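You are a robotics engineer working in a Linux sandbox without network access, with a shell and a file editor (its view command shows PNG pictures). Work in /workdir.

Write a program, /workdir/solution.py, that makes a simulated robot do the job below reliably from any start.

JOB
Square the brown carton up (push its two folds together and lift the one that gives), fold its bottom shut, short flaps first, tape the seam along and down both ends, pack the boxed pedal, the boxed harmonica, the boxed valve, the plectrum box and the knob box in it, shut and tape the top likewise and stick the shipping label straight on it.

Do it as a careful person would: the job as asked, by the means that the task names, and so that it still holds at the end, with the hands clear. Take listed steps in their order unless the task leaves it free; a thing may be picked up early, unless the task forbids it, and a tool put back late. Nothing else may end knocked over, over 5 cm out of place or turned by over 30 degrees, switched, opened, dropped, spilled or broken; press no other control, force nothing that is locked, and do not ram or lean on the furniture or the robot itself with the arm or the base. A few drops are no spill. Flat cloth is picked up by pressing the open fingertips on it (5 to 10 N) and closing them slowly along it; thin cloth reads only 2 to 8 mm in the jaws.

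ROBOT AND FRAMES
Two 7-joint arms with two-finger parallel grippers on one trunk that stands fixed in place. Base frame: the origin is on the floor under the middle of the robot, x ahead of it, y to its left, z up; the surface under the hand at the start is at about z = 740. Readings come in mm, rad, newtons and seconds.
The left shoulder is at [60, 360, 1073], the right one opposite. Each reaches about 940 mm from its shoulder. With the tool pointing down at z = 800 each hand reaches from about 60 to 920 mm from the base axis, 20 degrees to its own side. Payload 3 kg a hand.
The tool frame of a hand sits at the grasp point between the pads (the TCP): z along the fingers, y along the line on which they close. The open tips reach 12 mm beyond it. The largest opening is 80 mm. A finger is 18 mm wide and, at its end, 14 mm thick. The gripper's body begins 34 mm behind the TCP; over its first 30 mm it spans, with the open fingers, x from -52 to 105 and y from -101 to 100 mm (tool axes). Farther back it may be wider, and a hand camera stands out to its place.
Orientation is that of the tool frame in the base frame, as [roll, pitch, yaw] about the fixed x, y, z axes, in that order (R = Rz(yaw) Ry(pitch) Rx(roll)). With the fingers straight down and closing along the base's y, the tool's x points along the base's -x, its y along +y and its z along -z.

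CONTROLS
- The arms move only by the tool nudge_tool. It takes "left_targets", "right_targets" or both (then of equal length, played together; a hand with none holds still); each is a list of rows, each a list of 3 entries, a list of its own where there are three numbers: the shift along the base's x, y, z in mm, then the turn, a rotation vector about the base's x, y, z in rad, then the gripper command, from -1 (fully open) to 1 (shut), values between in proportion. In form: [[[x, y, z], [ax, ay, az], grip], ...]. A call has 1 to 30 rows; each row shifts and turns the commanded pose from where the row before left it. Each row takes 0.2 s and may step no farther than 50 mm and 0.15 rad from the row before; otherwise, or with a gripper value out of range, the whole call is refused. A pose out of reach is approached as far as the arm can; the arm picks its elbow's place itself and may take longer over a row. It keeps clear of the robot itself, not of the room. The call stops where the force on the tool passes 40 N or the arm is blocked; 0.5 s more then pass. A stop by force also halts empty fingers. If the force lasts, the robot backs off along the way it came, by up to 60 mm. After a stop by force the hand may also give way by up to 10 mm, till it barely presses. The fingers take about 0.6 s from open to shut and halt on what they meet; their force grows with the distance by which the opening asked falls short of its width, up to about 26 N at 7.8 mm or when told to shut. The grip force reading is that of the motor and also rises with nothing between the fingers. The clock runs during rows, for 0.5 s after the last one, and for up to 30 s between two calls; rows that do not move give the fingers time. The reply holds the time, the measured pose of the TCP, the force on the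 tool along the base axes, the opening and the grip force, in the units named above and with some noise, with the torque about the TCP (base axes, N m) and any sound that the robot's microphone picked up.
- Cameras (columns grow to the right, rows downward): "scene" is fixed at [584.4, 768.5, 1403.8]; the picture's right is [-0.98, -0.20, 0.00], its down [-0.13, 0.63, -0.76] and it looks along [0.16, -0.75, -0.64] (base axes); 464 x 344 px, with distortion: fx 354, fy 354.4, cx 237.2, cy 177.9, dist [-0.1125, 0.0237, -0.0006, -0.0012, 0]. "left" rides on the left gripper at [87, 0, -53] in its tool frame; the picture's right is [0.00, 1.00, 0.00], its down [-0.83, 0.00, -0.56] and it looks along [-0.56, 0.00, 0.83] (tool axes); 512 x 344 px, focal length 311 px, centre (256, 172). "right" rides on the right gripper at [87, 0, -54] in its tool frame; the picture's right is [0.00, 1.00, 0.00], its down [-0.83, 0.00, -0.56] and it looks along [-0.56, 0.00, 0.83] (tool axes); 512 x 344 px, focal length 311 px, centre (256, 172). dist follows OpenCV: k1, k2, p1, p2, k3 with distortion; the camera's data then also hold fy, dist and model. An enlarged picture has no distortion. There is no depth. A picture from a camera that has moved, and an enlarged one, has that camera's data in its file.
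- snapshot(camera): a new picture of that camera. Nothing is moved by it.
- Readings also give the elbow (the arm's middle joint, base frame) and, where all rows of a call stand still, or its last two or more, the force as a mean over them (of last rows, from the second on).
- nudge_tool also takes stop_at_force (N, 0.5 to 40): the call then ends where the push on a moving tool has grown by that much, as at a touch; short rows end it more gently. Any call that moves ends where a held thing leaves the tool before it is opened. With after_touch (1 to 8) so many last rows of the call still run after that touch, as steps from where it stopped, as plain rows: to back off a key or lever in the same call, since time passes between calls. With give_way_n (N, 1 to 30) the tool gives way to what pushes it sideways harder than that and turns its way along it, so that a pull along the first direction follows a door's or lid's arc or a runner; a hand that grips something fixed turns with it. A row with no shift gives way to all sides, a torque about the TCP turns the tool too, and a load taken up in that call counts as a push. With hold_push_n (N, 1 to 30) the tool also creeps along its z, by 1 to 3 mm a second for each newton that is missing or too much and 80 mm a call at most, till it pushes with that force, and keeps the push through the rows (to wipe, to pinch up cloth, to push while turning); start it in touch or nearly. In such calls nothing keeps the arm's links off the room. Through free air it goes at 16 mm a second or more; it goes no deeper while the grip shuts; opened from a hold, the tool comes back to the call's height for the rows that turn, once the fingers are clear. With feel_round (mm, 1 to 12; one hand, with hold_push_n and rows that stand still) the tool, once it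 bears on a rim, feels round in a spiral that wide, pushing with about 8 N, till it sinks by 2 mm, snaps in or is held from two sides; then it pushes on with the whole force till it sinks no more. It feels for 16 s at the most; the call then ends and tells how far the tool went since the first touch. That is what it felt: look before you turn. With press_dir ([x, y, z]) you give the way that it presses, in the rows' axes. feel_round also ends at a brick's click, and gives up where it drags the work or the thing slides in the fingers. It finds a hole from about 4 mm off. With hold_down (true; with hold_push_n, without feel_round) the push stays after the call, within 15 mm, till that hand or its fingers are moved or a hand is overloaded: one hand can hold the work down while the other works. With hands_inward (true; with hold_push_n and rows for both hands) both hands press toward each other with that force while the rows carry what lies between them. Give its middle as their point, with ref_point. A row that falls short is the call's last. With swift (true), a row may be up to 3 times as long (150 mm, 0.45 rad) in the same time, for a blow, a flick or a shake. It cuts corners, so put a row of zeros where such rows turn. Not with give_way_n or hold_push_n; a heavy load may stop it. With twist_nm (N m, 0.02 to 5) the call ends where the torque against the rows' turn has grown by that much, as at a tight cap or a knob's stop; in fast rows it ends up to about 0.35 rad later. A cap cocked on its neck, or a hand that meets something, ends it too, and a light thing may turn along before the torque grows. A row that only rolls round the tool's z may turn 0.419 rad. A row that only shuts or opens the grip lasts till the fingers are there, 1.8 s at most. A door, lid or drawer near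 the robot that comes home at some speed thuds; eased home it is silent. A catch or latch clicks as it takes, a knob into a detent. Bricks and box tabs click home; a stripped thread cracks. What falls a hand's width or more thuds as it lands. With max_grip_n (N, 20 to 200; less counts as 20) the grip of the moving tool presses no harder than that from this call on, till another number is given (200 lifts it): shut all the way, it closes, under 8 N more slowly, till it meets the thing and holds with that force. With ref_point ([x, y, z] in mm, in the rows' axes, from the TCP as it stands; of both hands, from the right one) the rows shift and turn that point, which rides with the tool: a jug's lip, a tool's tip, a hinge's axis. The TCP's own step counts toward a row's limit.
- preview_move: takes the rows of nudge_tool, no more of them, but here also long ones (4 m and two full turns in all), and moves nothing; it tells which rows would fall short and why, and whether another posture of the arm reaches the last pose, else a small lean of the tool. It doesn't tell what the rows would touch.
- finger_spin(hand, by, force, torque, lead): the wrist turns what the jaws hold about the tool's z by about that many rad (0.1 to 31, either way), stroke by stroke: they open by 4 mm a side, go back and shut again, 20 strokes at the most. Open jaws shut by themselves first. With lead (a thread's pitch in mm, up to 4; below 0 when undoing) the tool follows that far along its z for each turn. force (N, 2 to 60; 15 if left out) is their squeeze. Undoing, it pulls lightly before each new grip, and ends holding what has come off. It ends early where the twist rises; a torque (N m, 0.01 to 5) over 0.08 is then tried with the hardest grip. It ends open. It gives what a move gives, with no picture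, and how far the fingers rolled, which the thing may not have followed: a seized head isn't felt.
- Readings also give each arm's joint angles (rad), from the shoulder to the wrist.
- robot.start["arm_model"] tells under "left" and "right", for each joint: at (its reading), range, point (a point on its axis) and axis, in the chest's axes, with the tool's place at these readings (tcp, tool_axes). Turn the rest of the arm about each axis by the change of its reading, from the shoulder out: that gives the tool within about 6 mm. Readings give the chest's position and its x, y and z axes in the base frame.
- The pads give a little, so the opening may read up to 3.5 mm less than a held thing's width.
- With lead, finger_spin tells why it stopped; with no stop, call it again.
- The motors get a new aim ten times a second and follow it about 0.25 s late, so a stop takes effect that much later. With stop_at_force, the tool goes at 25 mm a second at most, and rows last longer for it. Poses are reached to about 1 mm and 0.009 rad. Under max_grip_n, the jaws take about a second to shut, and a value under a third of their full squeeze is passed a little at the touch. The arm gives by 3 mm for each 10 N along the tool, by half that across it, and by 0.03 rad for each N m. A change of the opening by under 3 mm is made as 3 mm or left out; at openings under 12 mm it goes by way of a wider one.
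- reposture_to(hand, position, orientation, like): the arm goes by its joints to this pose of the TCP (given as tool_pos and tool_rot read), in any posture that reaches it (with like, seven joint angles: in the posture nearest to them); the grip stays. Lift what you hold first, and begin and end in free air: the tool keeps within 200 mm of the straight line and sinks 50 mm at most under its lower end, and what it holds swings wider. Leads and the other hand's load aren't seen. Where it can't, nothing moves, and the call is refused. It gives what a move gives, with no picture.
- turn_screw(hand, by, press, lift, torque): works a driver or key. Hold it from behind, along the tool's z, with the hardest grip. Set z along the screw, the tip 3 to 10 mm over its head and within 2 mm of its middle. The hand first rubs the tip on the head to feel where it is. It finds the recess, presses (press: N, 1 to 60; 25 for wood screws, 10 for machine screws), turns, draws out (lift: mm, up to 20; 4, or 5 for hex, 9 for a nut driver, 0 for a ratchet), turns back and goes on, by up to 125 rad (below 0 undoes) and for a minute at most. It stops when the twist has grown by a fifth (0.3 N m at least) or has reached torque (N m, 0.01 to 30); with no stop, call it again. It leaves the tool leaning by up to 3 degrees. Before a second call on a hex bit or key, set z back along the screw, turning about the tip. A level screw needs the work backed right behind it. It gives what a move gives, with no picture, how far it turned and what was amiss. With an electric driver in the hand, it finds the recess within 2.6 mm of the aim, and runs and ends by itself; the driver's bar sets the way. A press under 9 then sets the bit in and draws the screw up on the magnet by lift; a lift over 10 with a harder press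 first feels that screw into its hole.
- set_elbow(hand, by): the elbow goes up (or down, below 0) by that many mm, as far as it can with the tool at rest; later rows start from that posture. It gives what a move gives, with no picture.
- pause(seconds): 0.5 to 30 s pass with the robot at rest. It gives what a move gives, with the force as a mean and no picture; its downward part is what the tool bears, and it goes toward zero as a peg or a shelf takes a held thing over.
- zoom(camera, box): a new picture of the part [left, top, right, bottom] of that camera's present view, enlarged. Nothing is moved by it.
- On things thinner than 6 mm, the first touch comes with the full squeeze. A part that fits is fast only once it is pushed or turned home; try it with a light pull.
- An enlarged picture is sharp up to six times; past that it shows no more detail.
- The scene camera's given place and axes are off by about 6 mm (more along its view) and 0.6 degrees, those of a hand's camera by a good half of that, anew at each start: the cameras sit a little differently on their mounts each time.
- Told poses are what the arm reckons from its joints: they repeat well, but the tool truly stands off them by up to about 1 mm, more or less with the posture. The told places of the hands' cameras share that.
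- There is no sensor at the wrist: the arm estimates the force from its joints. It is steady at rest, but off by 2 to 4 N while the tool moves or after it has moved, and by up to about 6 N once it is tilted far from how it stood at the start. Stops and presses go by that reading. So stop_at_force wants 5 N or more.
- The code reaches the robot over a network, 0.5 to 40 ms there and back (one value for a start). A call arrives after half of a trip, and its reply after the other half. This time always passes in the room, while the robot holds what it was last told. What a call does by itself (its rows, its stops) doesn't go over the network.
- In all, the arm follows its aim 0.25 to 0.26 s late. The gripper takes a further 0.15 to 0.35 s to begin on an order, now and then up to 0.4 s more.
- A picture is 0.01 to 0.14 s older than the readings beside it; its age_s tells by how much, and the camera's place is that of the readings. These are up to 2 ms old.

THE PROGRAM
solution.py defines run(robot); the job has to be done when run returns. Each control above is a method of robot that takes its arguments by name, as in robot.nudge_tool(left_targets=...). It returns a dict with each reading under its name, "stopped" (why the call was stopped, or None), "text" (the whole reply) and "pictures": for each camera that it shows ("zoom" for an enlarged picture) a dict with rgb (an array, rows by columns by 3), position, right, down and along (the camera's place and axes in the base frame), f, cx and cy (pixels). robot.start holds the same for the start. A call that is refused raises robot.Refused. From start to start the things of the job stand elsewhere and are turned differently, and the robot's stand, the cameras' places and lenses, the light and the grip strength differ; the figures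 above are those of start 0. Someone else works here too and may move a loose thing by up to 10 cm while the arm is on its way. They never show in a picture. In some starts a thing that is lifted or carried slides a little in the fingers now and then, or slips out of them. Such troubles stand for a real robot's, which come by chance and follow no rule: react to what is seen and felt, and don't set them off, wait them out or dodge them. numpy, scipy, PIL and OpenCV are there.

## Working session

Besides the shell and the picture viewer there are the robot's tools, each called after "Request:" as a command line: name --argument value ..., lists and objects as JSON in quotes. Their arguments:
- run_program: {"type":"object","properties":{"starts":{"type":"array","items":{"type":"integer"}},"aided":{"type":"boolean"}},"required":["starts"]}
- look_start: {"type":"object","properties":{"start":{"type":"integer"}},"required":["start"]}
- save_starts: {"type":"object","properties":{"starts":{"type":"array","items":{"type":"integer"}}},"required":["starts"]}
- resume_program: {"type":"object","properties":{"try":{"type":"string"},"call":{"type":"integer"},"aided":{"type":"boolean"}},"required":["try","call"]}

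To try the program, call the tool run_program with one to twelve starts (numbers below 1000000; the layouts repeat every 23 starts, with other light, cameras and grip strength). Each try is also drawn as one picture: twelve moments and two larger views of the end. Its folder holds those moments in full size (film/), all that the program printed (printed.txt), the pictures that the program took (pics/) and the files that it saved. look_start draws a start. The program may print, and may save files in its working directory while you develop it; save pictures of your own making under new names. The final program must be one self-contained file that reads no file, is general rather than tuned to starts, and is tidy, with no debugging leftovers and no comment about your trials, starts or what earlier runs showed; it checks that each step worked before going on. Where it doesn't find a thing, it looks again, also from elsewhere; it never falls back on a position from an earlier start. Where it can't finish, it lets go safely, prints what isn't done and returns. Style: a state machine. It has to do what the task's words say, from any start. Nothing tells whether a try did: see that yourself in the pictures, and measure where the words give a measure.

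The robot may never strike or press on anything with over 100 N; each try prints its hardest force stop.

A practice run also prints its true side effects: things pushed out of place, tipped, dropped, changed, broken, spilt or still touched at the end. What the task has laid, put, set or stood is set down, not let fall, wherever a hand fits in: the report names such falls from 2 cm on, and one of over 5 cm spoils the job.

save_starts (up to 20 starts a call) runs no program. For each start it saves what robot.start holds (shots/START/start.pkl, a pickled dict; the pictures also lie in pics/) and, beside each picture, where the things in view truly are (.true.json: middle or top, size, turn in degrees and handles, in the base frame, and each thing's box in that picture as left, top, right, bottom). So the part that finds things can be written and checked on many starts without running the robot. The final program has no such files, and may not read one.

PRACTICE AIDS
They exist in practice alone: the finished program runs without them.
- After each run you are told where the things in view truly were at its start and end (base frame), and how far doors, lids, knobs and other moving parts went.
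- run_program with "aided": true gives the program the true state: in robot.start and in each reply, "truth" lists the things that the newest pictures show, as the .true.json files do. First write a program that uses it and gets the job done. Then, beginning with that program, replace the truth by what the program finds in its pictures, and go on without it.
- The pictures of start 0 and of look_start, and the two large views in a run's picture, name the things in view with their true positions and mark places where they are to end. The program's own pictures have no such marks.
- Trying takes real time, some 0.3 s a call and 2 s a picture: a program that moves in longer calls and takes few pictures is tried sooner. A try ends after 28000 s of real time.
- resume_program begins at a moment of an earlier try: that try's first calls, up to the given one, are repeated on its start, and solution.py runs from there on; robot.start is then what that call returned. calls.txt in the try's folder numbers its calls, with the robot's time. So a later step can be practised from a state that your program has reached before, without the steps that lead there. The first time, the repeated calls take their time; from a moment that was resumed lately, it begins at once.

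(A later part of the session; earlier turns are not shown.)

```bash
cd /workdir; wc -l src/*; sed -n 1,345p src/p5_job*
```

```text
    70 src/p1_geometry.py
   117 src/p2_vision.py
   222 src/p3_arms.py
   594 src/p4_things.py
   967 src/p5_job.py
  1970 total
# ---------------------------------------------------------------------------- poses of the hands

def pointing(way, lean, camera):
    """Fingers down, leaning by lean toward way; the camera is on the side given."""
    return frame(way * sind(lean) - Z * cosd(lean), x=camera)


def touching(hand, point, normal, axes):
    """Shut fingertips on a point of a surface that has this normal."""
    for _ in range(3):
        aim = Aim(point - axes @ vec(9 * np.clip(-normal @ axes[:, 0] / 0.15, -1, 1), 0, 12), axes, 0)
        axes = leaned(hand, aim).axes
    return aim


def clamping(point, turn, half, spin):
    """Both hands' fingertips on the walls that stand half to either side of point, spun about that line."""
    way = vec(sind(spin), 0, -cosd(spin))
    return both(lambda hand, side: Aim(point + turn @ Y * side * (half + 13.6),
                                       turn @ frame(way * sind(12) - side * Y * cosd(12), x=-way), 40))


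def shifted(stage, shift):
    """A stage with each hand moved by shift(side)."""
    return {hand: leaned(hand, aim.moved(shift(SIDE[hand]))) for hand, aim in stage.items()}


def raised(stage, height):
    return shifted(stage, lambda side: height * Z)


def gun_grip(gun, roll=0):
    """The right hand on the handle of the gun that lies at this pose."""
    return Aim(placed(GUN_GRIP, gun), rot(Z, gun[2]) @ rot(X, -roll) @ rot(Y, -GUN_SLANT) @ DOWN, 50)


def goods_grip(block, height, bench, flap):
    """The left hand on a block, at about this height over its top, and the width held.

    It leans as the arm's reach demands, the bench on its left and the carton's flap on its right, whose upper
    corners are given. A small block may be taken by either pair of sides, and be drawn away from the bench
    by the closing fingers.
    """
    top, floor, small, options = block.top(), block.corners()[:, 2].min(), block.size[0] < 50, []
    for axis, drawn in itertools.product((0, 1), (0, 6, 12)) if small else [(0, 0)]:
        along, width = unit(block.axes[:, axis] * vec(1, 1, 0)), block.size[1 - axis]
        along *= np.sign(along @ vec(0.4, 1, 0))
        across, opening = np.cross(Z, along), width + 14 + 2 * drawn
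        middle = block.centre - drawn * np.sign(across.sum()) * across
        for pitch, roll in itertools.product(range(0, 46, 3), range(-26, 27)):
            axes = rot(along, roll) @ pointing(along, pitch, along)
            tips = np.abs(axes[2]) @ (9, opening / 2 + 14, 12)      # how far the open fingers reach under the TCP
            aim = Aim(vec(*middle[:2], max(top + height - 6 * sind(abs(roll)), floor + 2 + tips)), axes, opening)
            bite = top - aim.at[2] + np.abs(axes[2]) @ (4, -width / 2, 12)
            outside = aim.at + HAND @ axes.T
            gap = min(((outside - bench) * vec(-1, -1, 1)).max(1).min(), (outside - flap).max(1).min(),
                      outside[:, 2].min() - BOARD_LEVEL)
            if bite > 5 and in_reach("left", aim, 702):
                cost = abs(roll) + abs(pitch - 18) / 2 + 4 * axis + drawn / 2 + 3 * max(0, 10 - gap) + 3 * max(0, 10 - bite)
                options.append((cost, aim, width))
    if not options:
        raise Setback("it lies out of reach")
    return min(options, key=lambda option: option[0])[1:]


def aloft(grip):
    """The left hand shut, straight over a grip, and high enough for its load to clear the carton's flaps."""
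    return leaned("left", Aim(vec(*grip.at[:2], 955), grip.axes, 0))


def label_grip(tip, forward, pitch):
    """The right hand with its fingertips at tip, pointing forward and down, one finger over the other.

    It is slewed in the plane of its pads, which lifts its camera over the bench on the right.
    """
    axes = frame(forward * cosd(pitch) - Z * sind(pitch), x=np.cross(forward, Z)) @ rot(Y, 20)
    return Aim(tip - 12 * axes[:, 2], axes)


# ---------------------------------------------------------------------------- the job

class Job:
    """The state machine. Each state is a method that does one step, checks it, and returns the next state."""

    TRIES = 4

    def __init__(self, robot):
        self.arms = Arms(robot)
        self.eyes = Eyes(self.arms)
        self.flat = vec(690, 0, 0)          # poses (x, y, yaw) as last seen
        self.board = self.gun = self.gun_place = self.label = None
        self.edge = self.left_end = None    # of the table
        self.carton = None
        self.roller = ROLLER
        self.fallen = None                  # the gun, when it does not lie as it should
        self.packed = {}                    # blocks in the carton, by item
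        self.held = None                    # item in the left hand, and where it was taken from
        self.places = []                    # where the next item is to be looked for
        self.taken_again = set()            # items that have been taken once more after falling into the carton
        self.to_do = ["square the carton", "stand the carton on end", "fold the bottom", "tape the bottom",
                      "turn the carton upright", *(f"pack the {item.name}" for item in GOODS),
                      "fold the top", "tape the top", "stick the label on"]

    def run(self):
        state, tries = self.survey, Counter()
        tidying = self.tidy_gun, self.rescue_gun, self.topple_gun, self.drag_gun, self.lay_gun
        while state:
            key = state, self.to_do[0]
            tries[key] += 1
            if tries[key] > self.TRIES * (3 if state in (self.pick, *tidying[:2]) else 1):
                if state not in tidying or self.next_step() != self.take_label:
                    break
                state = self.take_label
            try:
                state = state()
            except (Setback, self.arms.robot.Refused) as trouble:
                print(f"{state.__name__}: {trouble}")
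                state = self.recover(state)
        self.let_go()
        print("Not done: " + ", ".join(self.to_do) if self.to_do else "The carton is packed, taped and labelled.")

    def done(self, step):
        if step in self.to_do:
            self.to_do.remove(step)

    def owe(self, step):
        if step not in self.to_do:
            self.to_do.append(step)

    def next_step(self):
        """The state that begins the first step that is still to do."""
        states = {"stand": self.stand, "fold": self.spread_long, "tape": self.take_gun, "turn": self.turn_upright,
                  "pack": self.spread_long, "stick": self.take_label, "put": self.tidy_gun}
        return states[self.to_do[0].split()[0]] if self.to_do else None

    @property
    def end(self):
        return "top" if self.carton.stance == "upright" else "bottom"

    def back_off(self):
        for hand in SIDE:
            self.arms.resync(hand)
            aim = self.arms.aim[hand]
            if aim.at[2] < 1000:
                self.arms.move(hand, aim.backed(15), aim.backed(15).moved(60 * Z), step=15, strict=False)

    def recover(self, state):
        """Get the hands clear after a setback, and choose the state that tries again."""
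        self.back_off()
        if self.holds_gun():
            self.arms.park("left")
            return self.return_gun
        if self.held and self.arms.pose("left").opening > 15:
            return self.put_back
        self.held = None
        self.arms.park()
        return {self.align: self.overbend if self.carton else self.align, self.square: self.align,
                self.fold_short: self.spread_long, self.fold_long: self.spread_long, self.take_gun: self.tidy_gun,
                self.tape: self.check_tape, self.return_gun: self.check_tape, self.topple_gun: self.rescue_gun,
                self.drag_gun: self.rescue_gun, self.lay_gun: self.rescue_gun, self.stow: self.pick,
                self.put_back: self.pick, self.take_label: self.press_label, self.stick_label: self.press_label,
                self.press_label: self.take_label}.get(state, state)

    def let_go(self):
        try:
            if self.holds_gun():
                self.return_gun()
            if self.held:
                self.put_back()
        except (Setback, self.arms.robot.Refused):
            self.back_off()
        self.arms.park()

    def see_carton(self, **expected):
        self.arms.park("right")
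        self.carton = self.eyes.carton(replace(self.carton, **expected))
        return self.carton

    def off_board(self, points):
        """How far the nearest of these points is from the goods board."""
        return (np.abs((points - vec(*self.board[:2], 0)) @ rot(Z, self.board[2]))[..., :2] - (155, 85)).max(-1).min()

    def room(self, points):
        """How far the nearest of these points is from the goods board or the gun's roll."""
        return min(self.off_board(points), np.linalg.norm(points[:, :2] - self.gun[:2], axis=1).min() - 55)

    def work_place(self, stance):
        """Where the carton has to stand for the gun to reach both its ends."""
        x = min(self.edge + 150, 662 if stance == "upright" else 675)
        return Carton(x, self.lane(78.5), -8, stance)

    def lane(self, half):
        """Where along y a carton this wide keeps off the gun, and the wrist that clamps it off the bench on the left."""
        return float(np.clip(-15, self.gun_place[1] + 190, self.left_end - 335 - half))

    # ------------------------------------------------------------------------ squaring

    def survey(self):
        arms, eyes = self.arms, self.eyes
        arms.park()
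        self.flat = eyes.calibrate("left", eyes.flat(self.flat))
        self.board, (self.edge, self.left_end, _) = eyes.board(self.flat)
        arms.park("left")
        self.flat = eyes.calibrate("right", self.flat)
        self.gun = eyes.gun(self.flat + vec(60, -260, 0))
        self.label = eyes.label(self.gun + vec(-30, -170, 0), 330)
        if self.gun_place is None:
            places = [self.gun + vec(x, y, 0) for x in range(-40, 41, 4) for y in range(0, 41, 4) if math.hypot(x, y) < 42]
            self.gun_place = max(places, key=lambda pose: min(self.gap(gun_grip(pose).outside()), 6)
                                 - 0.05 * math.dist(pose, self.gun) - 0.02 * pose[1])
        arms.park("right")
        return self.align

    def align(self):
        """Slide the flat carton to lie square with the table's edge, with room for a finger at each fold."""
        arms = self.arms
        needs = np.vstack([flat_outline(25)[:, 0], vec((-34, 209, 0), (34, 209, 0), (-34, -209, 0), (-6, -209, 0))])
        goal = max((vec(self.edge + x, (self.gun[1] + self.board[1]) / 2 + y, 0)
                    for x in range(135, 156, 10) for y in range(-70, 40, 2)),
                   key=lambda pose: min(self.room(placed(needs, pose)), 12) - 0.02 * math.dist(pose[:2], self.flat[:2]))
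        self.flat = self.eyes.flat(self.flat)
        if (self.room(placed(needs, self.flat)) > min(self.room(placed(needs, goal)) - 2, 4)
                and 130 < self.flat[0] - self.edge < 162 and abs(self.flat[2]) < 5):
            return self.square

        def pressing(pose, heights):
            return both(lambda hand, side: Aim(placed(vec(0, 115 * side, heights[hand]), pose),
                                               rot(Z, pose[2]) @ pointing(X, 8, side * Y), 0))

        heights = dict.fromkeys(SIDE, 772)
        arms.go(raised(pressing(self.flat, heights), 120), pressing(self.flat, heights), step=30)
        for hand in SIDE:
            if not arms.shift(hand, -20 * Z, step=3, stop_at_force=6):
                raise Setback("the flat carton is not under the fingers")
            heights[hand] = arms.pose(hand).at[2] - 3
        arms.go(pressing(self.flat, heights), pressing(goal, heights), step=6, turn=2, strict=False)
        arms.go(raised(pressing(goal, heights), 150), step=25)
        arms.park("right")
        self.flat = goal
        return self.align

    def square(self):
        """Push the two folds together and lift the right one, which gives."""
        def spot(left, ahead, up):
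            return Aim(placed(vec(ahead, 75 + left, TABLE + up), self.flat))

        def lifting(angle, squeeze):
            return {"left": spot(118 - squeeze, 0, 15),
                    "right": spot(squeeze - 119 - 150 * cosd(angle), -20, 11.75 + 150 * sind(angle))}

        arms, turn = self.arms, rot(Z, self.flat[2])
        beside = {"left": Aim(spot(125, 0, 15).at, turn @ pointing(-Y, 8, Y), 40),
                  "right": Aim(spot(-275, -20, 17).at, turn @ pointing(X, 15, -Y), 0)}
        arms.go(raised(beside, 130), raised(beside, 25), step=30)
        if arms.go(beside, step=5, stop_at_force=8):
            arms.go(raised(beside, 130))
            return self.survey
        arms.go(lifting(2, 14), step=2.5)
        arms.go(lifting(10, 14), step=2)
        arms.go(*map(lifting, (15, 20, 25, 30, 40, 50, 60), (10, 6, 3, 1, 0, 0, 0)), step=8)
        arms.pause(8)
        arms.move("right", *(lifting(*step)["right"] for step in ((50, 0), (40, -2), (30, -8), (25, -25))), step=10)
        arms.go({"left": spot(140, 0, 200), "right": spot(-290, -20, 200)})
        self.carton = Carton(*placed(vec(0, 5, 0), self.flat)[:2], self.flat[2], "lying", skew=64)
        return self.overbend

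    def overbend(self):
        """Hold the lowest flap down and bend the corners past square, so that they spring back to it."""
        try:
            arms, carton = self.arms, self.see_carton()
        except Setback:
            return self.align
        if carton.skew < 6:
            self.done("square the carton")
            return self.tidy_gun
        ahead, left = -carton.near, carton.left

        def spot(leftward, forward, up):
            return vec(carton.x, carton.y, TABLE + up) + (leftward + 76.75 * sind(carton.skew)) * left + forward * ahead

        def pushing(angle):
            if angle <= 90:
                return Aim(spot(-121 - 150 * cosd(angle), -10, 7 + 150 * sind(angle)), frame(-Z, x=-left), 0)
            return Aim(spot(-110 - 140 * cosd(angle) - 15 * sind(angle), -10, 3.5 + 140 * sind(angle) - 15 * cosd(angle)),
                       pointing(left, (angle - 80) / 2, -left), 0)

        angle, flat_hand = 90 - carton.skew, pointing(ahead, 60, -ahead)
        start = pushing(angle).moved(-18 * left)
        arms.go({"left": Aim(spot(60, -220, 200), frame(-Z, x=-ahead), 0), "right": start.moved(70 * Z - 60 * left)})
        arms.move("left", Aim(spot(-40, -190, 80), flat_hand), Aim(spot(-40, -160, 32)))
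        try:
            arms.move("left", Aim(spot(-40, -118, 26)))
            if not arms.shift("left", -22 * Z, step=3, stop_at_force=6):
                raise Setback("the lowest flap is not under the fingers")
            arms.shift("left", -6 * Z, step=3)
            arms.move("right", start.moved(40 * Z), start, step=20)
            for angles in ([*np.arange(angle, 90, 10), 90], [100, 110, 120, 130, 140]):
                arms.move("right", *map(pushing, angles), step=10, strict=False)
            arms.pause(12)
            arms.move("right", *map(pushing, (130, 120, 110, 100, 90, 80)), pushing(75).moved(70 * Z - 30 * left), step=15)
        finally:
            arms.move("left", Aim(spot(-40, -122, 30)), Aim(spot(-40, -190, 60)),
                      Aim(spot(0, -230, 200), frame(-Z, x=-ahead)))
        x, y, _ = spot(0, 0, 0)
        self.carton = replace(carton, x=x, y=y, skew=-2)
        return self.overbend

    # ------------------------------------------------------------------------ turning the carton

    def tumble(self, half, spin, point, yaw, goal, goal_yaw, height):
        """Clamp the carton at point, tip it a quarter turn away from the robot, and set that point down at goal."""
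        def hands(where, turn, gap=-4.5):
            return clamping(where, turn, half + gap, spin)

        arms, first, last = self.arms, rot(Z, yaw), rot(Z, goal_yaw) @ rot(Y, 90)
        if arms.aim["right"].at[2] > 1000:
            arms.go(hands(point + 160 * Z, first, 45))
        arms.go(hands(point, first, 22), step=25)
        loose = arms.force("left") - arms.force("right")
        arms.go(hands(point, first), step=4, wait=2)
        if (arms.force("left") - arms.force("right") - loose) @ first @ Y < 6:
            arms.go(hands(point, first, 30), hands(point + 160 * Z, first, 45), step=20)
            raise Setback("the carton is not between the hands")
        middle = vec((point[0] + goal[0]) / 2, goal[1], height)
        arms.go(hands(point + 12 * Z, first), hands(vec(*point[:2], height), first), hands(middle, np.eye(3)),
                step=10, turn=2.3)
        arms.go(*(hands(middle, rot(Y, angle)) for angle in range(10, 91, 10)), turn=4)
        arms.go(hands(goal + 30 * Z, last), hands(goal, last), step=8, turn=2.3)
        arms.go(hands(goal, last, 22), step=6)
        return hands(goal + 190 * Z, last, 45), hands(goal + 200 * Z, rot(Y, spin - 45), 60)

    def stand(self):
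        """Stand the carton on its upper flaps, so that its bottom is up."""
        carton = self.see_carton()
        self.arms.park()
        point = vec(carton.x, carton.y, TABLE + 118.5) + 15 * carton.near - 40 * sind(carton.skew) * carton.left
        x, y = self.edge + 145, self.lane(113.5)
        self.arms.go(*self.tumble(113.5, 42, point, carton.yaw, vec(x + 40, y, TABLE + 141), 0, 930))
        self.carton = Carton(x, y, -90, "bottom up")
        return self.turn

    def turn(self):
        """Carry the carton by one short flap to its work place, with the seam toward the robot."""
        arms, carton, goal = self.arms, self.see_carton(), self.work_place(self.carton.stance)
        self.done("turn the carton upright" if self.end == "top" else "stand the carton on end")
```

```bash
cd /workdir; sed -n 345,780p src/p5_job*
```

```text
        self.done("turn the carton upright" if self.end == "top" else "stand the carton on end")
        if math.dist((carton.x, carton.y), (goal.x, goal.y)) < 12 and abs(carton.yaw - goal.yaw) < 3.5:
            return self.spread_long

        def pinching(share, lift, opening=None):
            x, y, yaw = np.add((1 - share) * vec(carton.x, carton.y, carton.yaw), share * vec(goal.x, goal.y, goal.yaw))
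            now = replace(carton, x=x, y=y, yaw=yaw)
            return Aim(now.on_flap(now.near, carton.flaps[0], 55, 0) + lift * Z, frame(-Z, x=now.left), opening)

        arms.move("left", pinching(0, 90, 44), pinching(0, 45))
        if arms.move("left", pinching(0, 0), step=5, stop_at_force=8) or not 0.8 < arms.grip("left", 0) < 8:
            arms.grip("left", 44)
            raise Setback("the short flap is not between the fingers")
        arms.move("left", pinching(0, 8), *(pinching(share, 12) for share in np.linspace(0, 1, 12)), pinching(1, 0), step=10)
        arms.grip("left", 30)
        arms.shift("left", 80 * Z)
        self.carton = replace(goal, flaps=carton.flaps)
        return self.turn

    def turn_upright(self):
        """Tip the carton over its far end, and once more, onto its taped bottom."""
        carton, goal = self.see_carton(), self.work_place("upright")
        self.arms.park()
        x = goal.x + 35
        self.tumble(78.5, 45, carton.point(30, 0, -37), carton.yaw, vec(x, goal.y, TABLE + 143), 0, 952)
        self.arms.go(*self.tumble(78.5, 85, vec(x - 52, goal.y, TABLE + 158.5), 0,
                                  goal.point(-45, 0, -8), goal.yaw, 935))
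        self.carton = goal
        return self.turn

    # ------------------------------------------------------------------------ flaps

    def spread(self, axis, angles, farthest, axes_at):
        """Bend two opposite flaps outward, both at once so that the carton stays where it is."""
        arms, carton = self.arms, self.carton

        def hands(angle):
            def aim(hand, side):
                outward = side * axis
                return touching(hand, carton.on_flap(outward, angle, 62, -2),
                                -outward * cosd(angle) - Z * sind(angle), axes_at(hand, outward, angle))
            return both(aim)

        first = max(angles) + 8
        arms.go(shifted(hands(first), lambda side: 70 * Z + 130 * side * carton.left), raised(hands(first), 60))
        arms.go(hands(first), step=20)
        arms.go(*map(hands, np.linspace(first, farthest, 10)), step=8)
        arms.pause(12)
        arms.go(raised(hands(farthest * 0.62), 20), step=15)
        arms.go(raised(hands(farthest * 0.62), 90), step=20)
        arms.go(shifted(hands(farthest * 0.62), lambda side: 130 * Z + 150 * side * carton.left))

    def spread_long(self):
        carton = self.see_carton()
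        if max(carton.flaps[2:]) < -28:
            return self.spread_short if self.end == "top" and len(self.packed) < len(GOODS) else self.fold_short
        if max(carton.flaps[2:]) > 25:      # they are being folded, and no longer let the fingers in
            return self.fold_long
        self.arms.park("left")
        self.spread(carton.left, carton.flaps[2:], -95,
                    lambda hand, outward, angle: pointing(-outward, np.interp(angle, (-40, 0), (7, 14)), outward))
        self.carton = replace(carton, flaps=carton.flaps[:2] + (-55, -55))
        return self.spread_long

    def spread_short(self):
        carton = self.see_carton()
        if max(carton.flaps[:2]) < -32:
            return self.pick
        if max(carton.flaps[:2]) > 25:
            raise Setback("the short flaps do not let the fingers in")

        def axes_at(hand, outward, angle):
            lean = np.interp(angle, (-40, 4), (0, 0.14)) * (hand == "left")
            return frame(-Z - lean * outward - 0.36 * SIDE[hand] * carton.left, x=outward)

        self.arms.park("left")
        self.spread(carton.near, carton.flaps[:2], -68, axes_at)
        self.carton = replace(carton, flaps=(-40, -40) + carton.flaps[2:])
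        return self.spread_short

    def folding(self, axis, angle, radius, leans, apart=0):
        """Both hands on the outside of two opposite flaps; spread flaps are taken by their free edges.

        The wrists lean away from the flaps by leans, and each toward its own side by apart.
        """
        def aim(hand, side):
            outward = side * axis
            axes = rot(self.carton.near, side * apart) @ pointing(-outward, leans[hand], outward)
            if angle < 0:
                return touching(hand, self.carton.on_flap(outward, angle, 75, 2) - 20 * Z, outward, axes)
            return touching(hand, self.carton.on_flap(outward, angle, radius, 2),
                            outward * cosd(angle) + Z * sind(angle), axes)
        return both(aim)

    def fold_short(self):
        """Bend the short flaps well past level, so that they spring back to lie under the long ones."""
        arms, carton = self.arms, self.carton

        def hands(angle):
            return self.folding(carton.near, angle, np.interp(angle, (40, 100, 146), (55, 31, 29)),
                                {"left": np.interp(angle, (-14, 0, 60), (0, 8, 25)),
                                 "right": np.interp(angle, (-14, 0, 60), (0, 5, 14))},
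                                np.interp(angle, (90, 146), (14, 2)))

        first = min(carton.flaps[:2]) - 6
        outside = shifted(hands(first), lambda side: 8 * side * carton.near)
        arms.park("left")
        over = carton.rim + 100 - outside["left"].at[2]
        arms.go(shifted(outside, lambda side: over * Z + 120 * side * carton.left), raised(outside, over))
        arms.go(outside, step=20)
        arms.go(*map(hands, np.linspace(first, 146, math.ceil((146 - first) / 10) + 1)), step=6)
        for _ in range(3):
            arms.go({hand: arms.aim[hand].moved(aim.at - arms.pose(hand).at) for hand, aim in hands(146).items()},
                    step=3, wait=5)
        arms.pause(18)
        arms.go(raised(hands(130), 30), raised(hands(70), 55), step=15)
        arms.go(shifted(hands(70), lambda side: 100 * Z + 150 * side * carton.left))
        if min(self.see_carton(flaps=(88, 88) + carton.flaps[2:]).flaps[:2]) < 83:
            return self.fold_short
        return self.fold_long

    def fold_long(self):
        arms, carton = self.arms, self.carton

        def hands(angle):
            share = np.clip(angle / 60, 0, 1)
            stage = self.folding(carton.left, angle, np.interp(angle, (20, 88), (55, 40)), dict.fromkeys(SIDE, 17 * share))
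            return shifted(stage, lambda side: 22 * side * share * carton.near)

        first = min(carton.flaps[2:]) - 8
        outside = shifted(hands(first), lambda side: 10 * side * carton.left)
        arms.park("left")
        arms.go(raised(outside, 90))
        arms.go(outside, step=20)
        for angles in (np.linspace(first, max(first, 35), 9), np.linspace(max(first, 35), 88, 8)):
            arms.go(*map(hands, angles), step=7)
            if max(math.dist(arms.pose(hand).at, arms.aim[hand].at) for hand in SIDE) > 11:
                arms.go(raised(hands(angles[0]), 30), step=15)
                raise Setback("the long flaps catch on the short ones")
        arms.pause(12)
        arms.go(shifted(hands(88), lambda side: 100 * Z + 25 * side * carton.left), step=15)
        if sum(self.see_carton(flaps=AJAR).flaps[2:]) < 72:
            return self.fold_long
        self.done(f"fold the {self.end}")
        return self.take_gun

    # ------------------------------------------------------------------------ tape

    def holds_gun(self):
        return self.arms.aim["right"].opening == 0 and 17 < self.arms.pose("right").opening < 30

    def gap(self, points):
        """How far these points keep off the table, the bench on the right, the feeder, its label and the carton."""
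        blocks = [Block(placed(vec(ahead, 0, TABLE), self.label), rot(Z, self.label[2]), size)
                  for ahead, size in ((26, (120, 118, 150)), (0, (114, 76, 150)))]
        blocks.append(Block(vec(self.edge, self.left_end - 1308, TABLE), np.eye(3), (700, 600, 2 * (BENCH_LEVEL - TABLE))))
        blocks += [self.carton.bounds()] if self.carton else []
        return min(points[:, 2].min() - TABLE, *(block.gap(points) for block in blocks))

    def can_slide(self, points, pivot, move):
        """Whether these points can be moved by (x, y, yaw about the pivot) without meeting anything."""
        pivot = vec(pivot[0], pivot[1], 0)
        least = min(self.gap(points), 3) - 0.5
        return all(self.gap(placed(points - pivot, pivot + share * move)) > least for share in np.linspace(1, 0.1, 7))

    def grasp_gun(self, grip):
        """Put the fingers round the handle, slide them up against the roll, and shut them."""
        arms, ahead = self.arms, rot(Z, self.gun[2]) @ X
        behind = grip.moved(-9 * ahead)
        arms.move("right", behind.backed(110), replace(behind.backed(60), opening=80), step=30)
        if not self.eyes.gun_lies_at(self.gun):
            raise Setback("the tape gun has been moved")
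        self.owe("put the tape gun back")
        arms.move("right", behind.backed(50), wait=3)
        if not arms.move("right", behind, step=5, stop_at_force=8):
            arms.move("right", Aim(opening=28), wait=5, strict=False)
            arms.move("right", Aim(grip.at + 4 * ahead), step=2, strict=False)
            if 19 < arms.grip("right", 0) < 27:
                return
        arms.grip("right", 50)
        raise Setback("the gun's handle is not between the fingers")

    def release_gun(self, grip):
        arms = self.arms
        arms.move("right", replace(grip, opening=0).moved(25 * Z), step=25)
        arms.move("right", replace(grip, opening=0).moved(-8 * Z), step=3, stop_at_force=8)
        arms.grip("right", 50)
        arms.move("right", grip.backed(40), grip.backed(40).moved(80 * Z), step=15)

    def tidy_gun(self):
        """See that the gun lies at its place, and far enough from the feeder to be taken there."""
        self.arms.park("left")
        try:
            self.gun = self.eyes.gun(self.gun)
        except Setback:
            return self.rescue_gun
        goal, wanted = self.gun_place, "tape the top" in self.to_do
        astray = math.dist(self.gun[:2], goal[:2]) > 7 or abs(wrapped(self.gun[2] - goal[2], 360)) > 8
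        if not astray and (self.gap(gun_grip(self.gun).outside()) > 0 or not wanted):
            self.done("put the tape gun back")
            return self.next_step()
        for roll in sorted(range(-24, 25, 4), key=abs) if abs(self.gun[2]) < 60 else ():
            grip = gun_grip(self.gun, roll)
            load = np.vstack([grip.outside(), placed(GUN_SHAPE + 770 * Z, self.gun)])
            if self.can_take(grip) and self.can_slide(load, self.gun, goal - self.gun):
                self.grasp_gun(grip)
                self.arms.move("right", *(replace(gun_grip(pose, roll), opening=0).moved(15 * Z) for pose in (self.gun, goal)),
                               step=15, turn=4)
                self.gun = goal
                self.release_gun(gun_grip(goal))
                return self.tidy_gun
        return self.rescue_gun

    def gun_held(self, roller, yaw, slope, roll):
        """The right hand such that the roller is at this point; with slope and roll 0 the gun lies on its plate."""
        axes = rot(Z, yaw) @ rot(Y, slope) @ rot(X, roll) @ rot(Y, -GUN_SLANT) @ DOWN
        return Aim(roller - axes @ self.roller, axes, 0)

    def gun_at(self, near, up, slope, left=0):
        """The right hand such that the gun is upright, with its roller at this point from the carton's top."""
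        return self.gun_held(self.carton.point(near, left, up + 1.5), self.carton.yaw, slope, 90)

    def gun_swing(self, near, slope):
        """Aims from over the gun's place to where it is upright beside the carton, with the roller kept low."""
        grip, carton = gun_grip(self.gun), self.carton
        ends = (np.r_[grip.at + grip.axes @ ROLLER + 55 * Z, self.gun[2], 0, 0],
                np.r_[carton.point(near, -205, 820 - carton.rim), carton.yaw, slope, 90])
        return [self.gun_held(values[:3], *values[3:]) for values in np.linspace(*ends, 6)]

    def take_gun(self):
        self.see_carton()
        self.arms.park("left")
        self.gun = self.eyes.gun(self.gun)
        grip = gun_grip(self.gun)
        if self.gap(grip.outside()) <= 0 or abs(self.gun[2]) > 35:
            return self.tidy_gun
        self.grasp_gun(grip)
        self.roller = ROLLER
        return self.tape

    def feel(self, aim_at, values, normal, force):
        """Step the roller through the values until it pushes with this force, or pries the jaws; returns that value."""
        arms = self.arms
        arms.move("right", aim_at(values[0]), step=4)
        arms.settle("right")
        rest, opening = arms.force("right"), arms.pose("right").opening
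        for value in values[1:]:
            arms.move("right", aim_at(value), wait=2)
            if (arms.force("right") - rest) @ normal >= force or arms.pose("right").opening > opening + 0.3:
                return value
        raise Setback("the roller does not meet the carton")

    def tape(self):
        """Hold the long flaps shut with the left hand; roll the tape up the far end, along the seam and down the near end."""
        arms, carton, gun = self.arms, self.carton, self.gun_at
        slit = 37.5 * (sind(carton.flaps[3]) - sind(carton.flaps[2]))      # midway between the flaps' edges
        arms.move("left", Aim(carton.point(60, slit, 130), pointing(-carton.near, 12, carton.near), 78),
                  Aim(carton.point(60, slit, 76)))
        arms.move("left", Aim(carton.point(60, slit / 2, 42)), Aim(carton.point(60, 0, 17), opening=60),
                  Aim(carton.point(60, 0, 9)), step=4)
        arms.hold_down("left", 24)
        if arms.pose("left").at[2] > carton.rim + 18.5:
            raise Setback("the long flaps do not come down level")

        arms.move("right", *self.gun_swing(-130, 55), gun(-145, -74, 80, -130), gun(-145, -74, 80), step=25)
        far = self.feel(lambda near: gun(near, -74, 80), [-135, *np.arange(-126, -100, 2)], -carton.near, 7)
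        arms.move("right", gun(far + 2, -74, 80), gun(far + 5, -4, 80), step=6)
        arms.move("right", gun(far - 8, 6, 82), gun(-118, 22, 90), gun(-103, 26, 90), step=4)
        top = self.feel(lambda up: gun(-103, up, 90), [22, *np.arange(19, 0, -1.5)], Z, 7)
        self.roller = self.roller - (top - 8.8) * vec(cosd(GUN_SLANT), 0, -sind(GUN_SLANT))
        arms.move("right", gun(-50, 8.5, 85), step=5)
        forearm_roll = arms.reply["right_joint angles"][4]
        if forearm_roll < 1:        # with the elbow this low, the wrist would wind up to its stop along the seam
            arms.raise_elbow("right", 110 * (1.2 - forearm_roll))

        arms.lift_off("left")
        arms.move("left", Aim(carton.point(60, 130, 80)), Aim(carton.point(-20, 130, 70), pointing(-carton.left, 38, carton.left), 0),
                  Aim(carton.point(-20, 64, 35)), Aim(carton.point(-20, 62, 19)), step=30)
        arms.hold_down("left", 22, press_dir=[0, 0, -1])
        arms.move("right", gun(30, 7.5, 55), gun(90, 3.5, 27), gun(106, 3.5, 25), step=6)
        corner = [gun(113.5 + 19 * sind(angle), 15 * cosd(angle), 25) for angle in (0, 30, 60, 90)]
        arms.move("right", gun(108, 13, 25), *corner, gun(134, -8, 13), step=4)
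        near = self.feel(lambda near: gun(near, -8, 13), [131, *np.arange(128, 108, -1)], carton.near, 6.5)
        arms.move("right", gun(near - 1, -8, 13), gun(near - 2, -74, 13), step=5)

        arms.heard = ""
        arms.move("right", gun(near + 6, -74, 15), gun(near + 10, -74, 40), gun(near + 25, -74, 48), gun(205, -72, 48), step=5, turn=3)
        for pull in range(220, 290, 15):
            arms.move("right", gun(pull, -72, 48), step=5)
            if "snap" in arms.heard:
                break
        self.carton = replace(carton, flaps=SHUT)
        arms.move("right", gun(150, -72, 70, -135), self.gun_swing(-110, 60)[-1], step=30)
        arms.lift_off("left")
        arms.park("left")
        return self.return_gun

    def return_gun(self):
        arms = self.arms
        grip = gun_grip(self.gun)
        grip = grip.moved(grip.axes @ (ROLLER - self.roller))
        now = arms.aim["right"]
        if now.axes[2, 2] > -0.7:
            roller = now.at + now.axes @ self.roller - self.carton.point(0, 0, 0)
            if roller @ self.carton.left > -125:
                up = max(roller[2], 45 if self.carton.shut else 85)
                arms.move("right", now.moved((up - roller[2]) * Z), self.gun_at(-110, up, 60, -205), step=25)
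            arms.move("right", *self.gun_swing(-110, 60)[::-1], step=25)
        arms.settle("right")
        self.release_gun(grip)
        arms.park("right")
        return self.check_tape

    def check_tape(self):
        if min(self.see_carton(flaps=SHUT).flaps[2:]) > 75:
            self.carton = replace(self.carton, flaps=SHUT)
            seam, *tails = self.eyes.tape_cover(self.carton)
            if seam > 0.9 and min(tails) > 0.65:
                self.done(f"tape the {self.end}")
        return self.tidy_gun

    # ------------------------------------------------------------------------ a gun that has fallen

    def can_take(self, aim):
        """Whether the right hand can get to an aim along its fingers, and keep off everything."""
        return (in_reach("right", aim) and -1.15 < swing_and_twist("right", aim.axes)[3] < 3.6
                and all(self.gap(aim.backed(back).outside()) > 4.5 for back in (0, 50, 100)))

    def come_to(self, aim, back):
        """Bring the right hand from above to stand back mm short of an aim."""
        high = leaned("right", aim.backed(120))
        high = leaned("right", high.moved(max(0, 1050 - high.at[2]) * Z))
        self.arms.move("right", high, aim.backed(120), aim.backed(back), step=30)

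    def tail_grip(self):
        """The right hand on the very end of the fallen gun's handle, if it can get there."""
        gun = self.fallen
        way = unit(gun.axes[:, 0] * vec(1, 1, 0))
        for pitch, roll, side in sorted(itertools.product(range(-40, 41, 10), range(-18, 19, 6), (-1, 1)),
                                        key=lambda lean: abs(lean[0]) + 2 * abs(lean[1])):
            aim = Aim(gun.placed(GUN_TAIL + 17 * X), rot(way, roll) @ pointing(way, pitch, side * way), 46)
            if self.can_take(aim) and replace(gun, size=(160, 130, 54)).gap(aim.outside()) > 5:
                return aim
        return None

    def rescue_gun(self):
        """Find the gun, however it lies, and choose what brings it nearer to lying on its plate at its place."""
        self.owe("put the tape gun back")
        self.see_carton()
        self.arms.park("left")
        self.fallen = self.eyes.fallen_gun(self.gun_place)
        if abs(self.fallen.axes[2, 2]) < 0.7:
            return self.topple_gun
        return self.lay_gun if self.tail_grip() else self.drag_gun

    def topple_gun(self):
        """Press on top of a gun that stands on edge and draw it over, onto its plate if there is room."""
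        gun = self.fallen
        nose = replace(gun, centre=gun.placed(vec(88, -38, 0)), size=(76, 70, 54))
        for margin, way in itertools.product((5, -10), np.outer((-1, 1), unit(gun.axes[:, 2] * vec(1, 1, 0)))):
            lying = gun.placed(GUN_SHAPE) * vec(1, 1, 0) + 100 * way + 770 * Z
            if self.gap(lying) < margin - 5 or not self.edge + 30 < lying[:, 0].mean() < 875 - 4 * margin:
                continue
            for lean, bearing, camera in itertools.product((0, 14, 28, 42), range(0, 360, 45), range(0, 360, 30)):
                axes = pointing(rot(Z, bearing) @ -way, lean, rot(Z, camera) @ way)
                aim = Aim(gun.centre + 55 * Z - 12 * axes[:, 2], axes, 0)
                if self.can_take(aim) and self.can_take(aim.moved(72 * way - 20 * Z)) and nose.gap(aim.outside()) > 8:
                    self.come_to(aim.moved(25 * Z), 0)
                    self.arms.drag("right", aim, aim.moved(72 * way), 10, 3)
                    return self.tidy_gun
        raise Setback("there is no room to lay the gun over")

    def drag_gun(self):
        """Press two fingertips on the gun's roll, and slide it so that its tail comes to lie in the open."""
        def cost(move):
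            middle, tail = gun.centre + move * vec(1, 1, 0), gun.centre + placed(gun.axes @ GUN_TAIL, move)
            return (abs(tail[1] - home[1]) + max(0, tail[0] - 800) + 3 * max(0, self.edge + 90 - middle[0])
                    + 0.4 * math.dist(middle[:2], home[:2]) + 0.3 * abs(move[2]))

        gun, home = self.fallen, self.gun_place
        away = gun.centre - shoulder("right")
        ways = [rot(Z, turn) @ unit(away * vec(1, 1, 0)) for turn in sorted(range(-90, 91, 15), key=abs)]
        tries = (pointing(way, lean, side * way) for lean in (0, 10, 20, 33, 45) for way in ways
                 for side in ((-1, 1) if lean < 25 else (1,)))
        aim = next(filter(self.can_take, (Aim(gun.centre + 27 * Z - 12 * axes[:, 2], axes, 76) for axes in tries)), None)
        if not aim:
            raise Setback("the gun lies out of reach")
        load = np.vstack([aim.outside(), gun.placed(GUN_SHAPE)])
        moves = vec(*itertools.product(range(-140, 141, 20), range(-140, 141, 20), range(-30, 31, 10)))
        for move in sorted(moves, key=cost):
            end = Aim(aim.at + move * vec(1, 1, 0), rot(Z, move[2]) @ aim.axes, 76)
            if self.can_take(end) and self.can_slide(load, gun.centre, move):
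                break
        self.come_to(aim.moved(25 * Z), 0)
        self.arms.drag("right", aim, end, 16, 8)
        return self.rescue_gun

    def lay_gun(self):
        """Lift the gun by its tail till it hangs from the fingers, and lay it down at its place from its nose on."""
        arms, grip, gun = self.arms, self.tail_grip(), self.fallen
        self.come_to(grip, 45)
        if arms.move("right", grip, step=5, stop_at_force=8) or not 19 < arms.grip("right", 0) < 27:
            arms.grip("right", 46)
            raise Setback("the gun's tail is not between the fingers")
        way, ahead = unit(gun.axes[:, 0] * vec(1, 1, 0)), rot(Z, self.gun_place[2]) @ X
        camera = np.sign(grip.axes[:, 0] @ way) * np.sign(gun.axes[2, 2]) * ahead      # the hub is to face ahead
        tail = placed(GUN_TAIL + vec(10, 0, 767), self.gun_place)

        def laying(angle):
            return Aim(tail + 291 * ahead - 29 * Z + 294 * (cosd(angle) * Z - sind(angle) * ahead),
                       pointing(ahead, np.interp(angle, (30, 70), (48, 12)), camera))

        arms.move("right", *(leaned("right", replace(grip, opening=0).moved(along * way + up * Z))
                             for along, up in ((0, 30), (10, 120), (55, 230), (120, 340))), step=12, turn=3)
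        aloft = vec(tail[0] + 120, tail[1] - 40, 1150)
        arms.move("right", Aim(aloft, pointing(way, 0, grip.axes[:, 0])), Aim(aloft, pointing(ahead, -8, camera)),
                  Aim(aloft, laying(12).axes), laying(12).moved(70 * Z), step=15, turn=5)
        arms.move("right", *map(laying, range(12, 83, 7)), step=8, turn=3)
        arms.touch_down("right", laying(84).moved(-6 * Z), 8)
        arms.grip("right", 46)
        arms.lift_off("right", 120)
        self.gun = self.gun_place
        return self.tidy_gun

    # ------------------------------------------------------------------------ packing

    def holds(self, block):
        """Whether a block lies within the carton's walls."""
        offset = block.centre - self.carton.point(0, 0, 0)
        return abs(offset @ self.carton.near) < 105 and abs(offset @ self.carton.left) < 70 and offset[2] < 0

    def inside(self, near, left, z):
        """The left hand at this point in the carton; it leans so as to keep its body in the middle."""
        carton, roll = self.carton, np.interp(near, (-18, -6, 8, 16), (-12, 0, 0, 7))
        return Aim(carton.point(near, left, z - carton.rim), rot(carton.left, roll) @ pointing(carton.left, 18, carton.left))
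```

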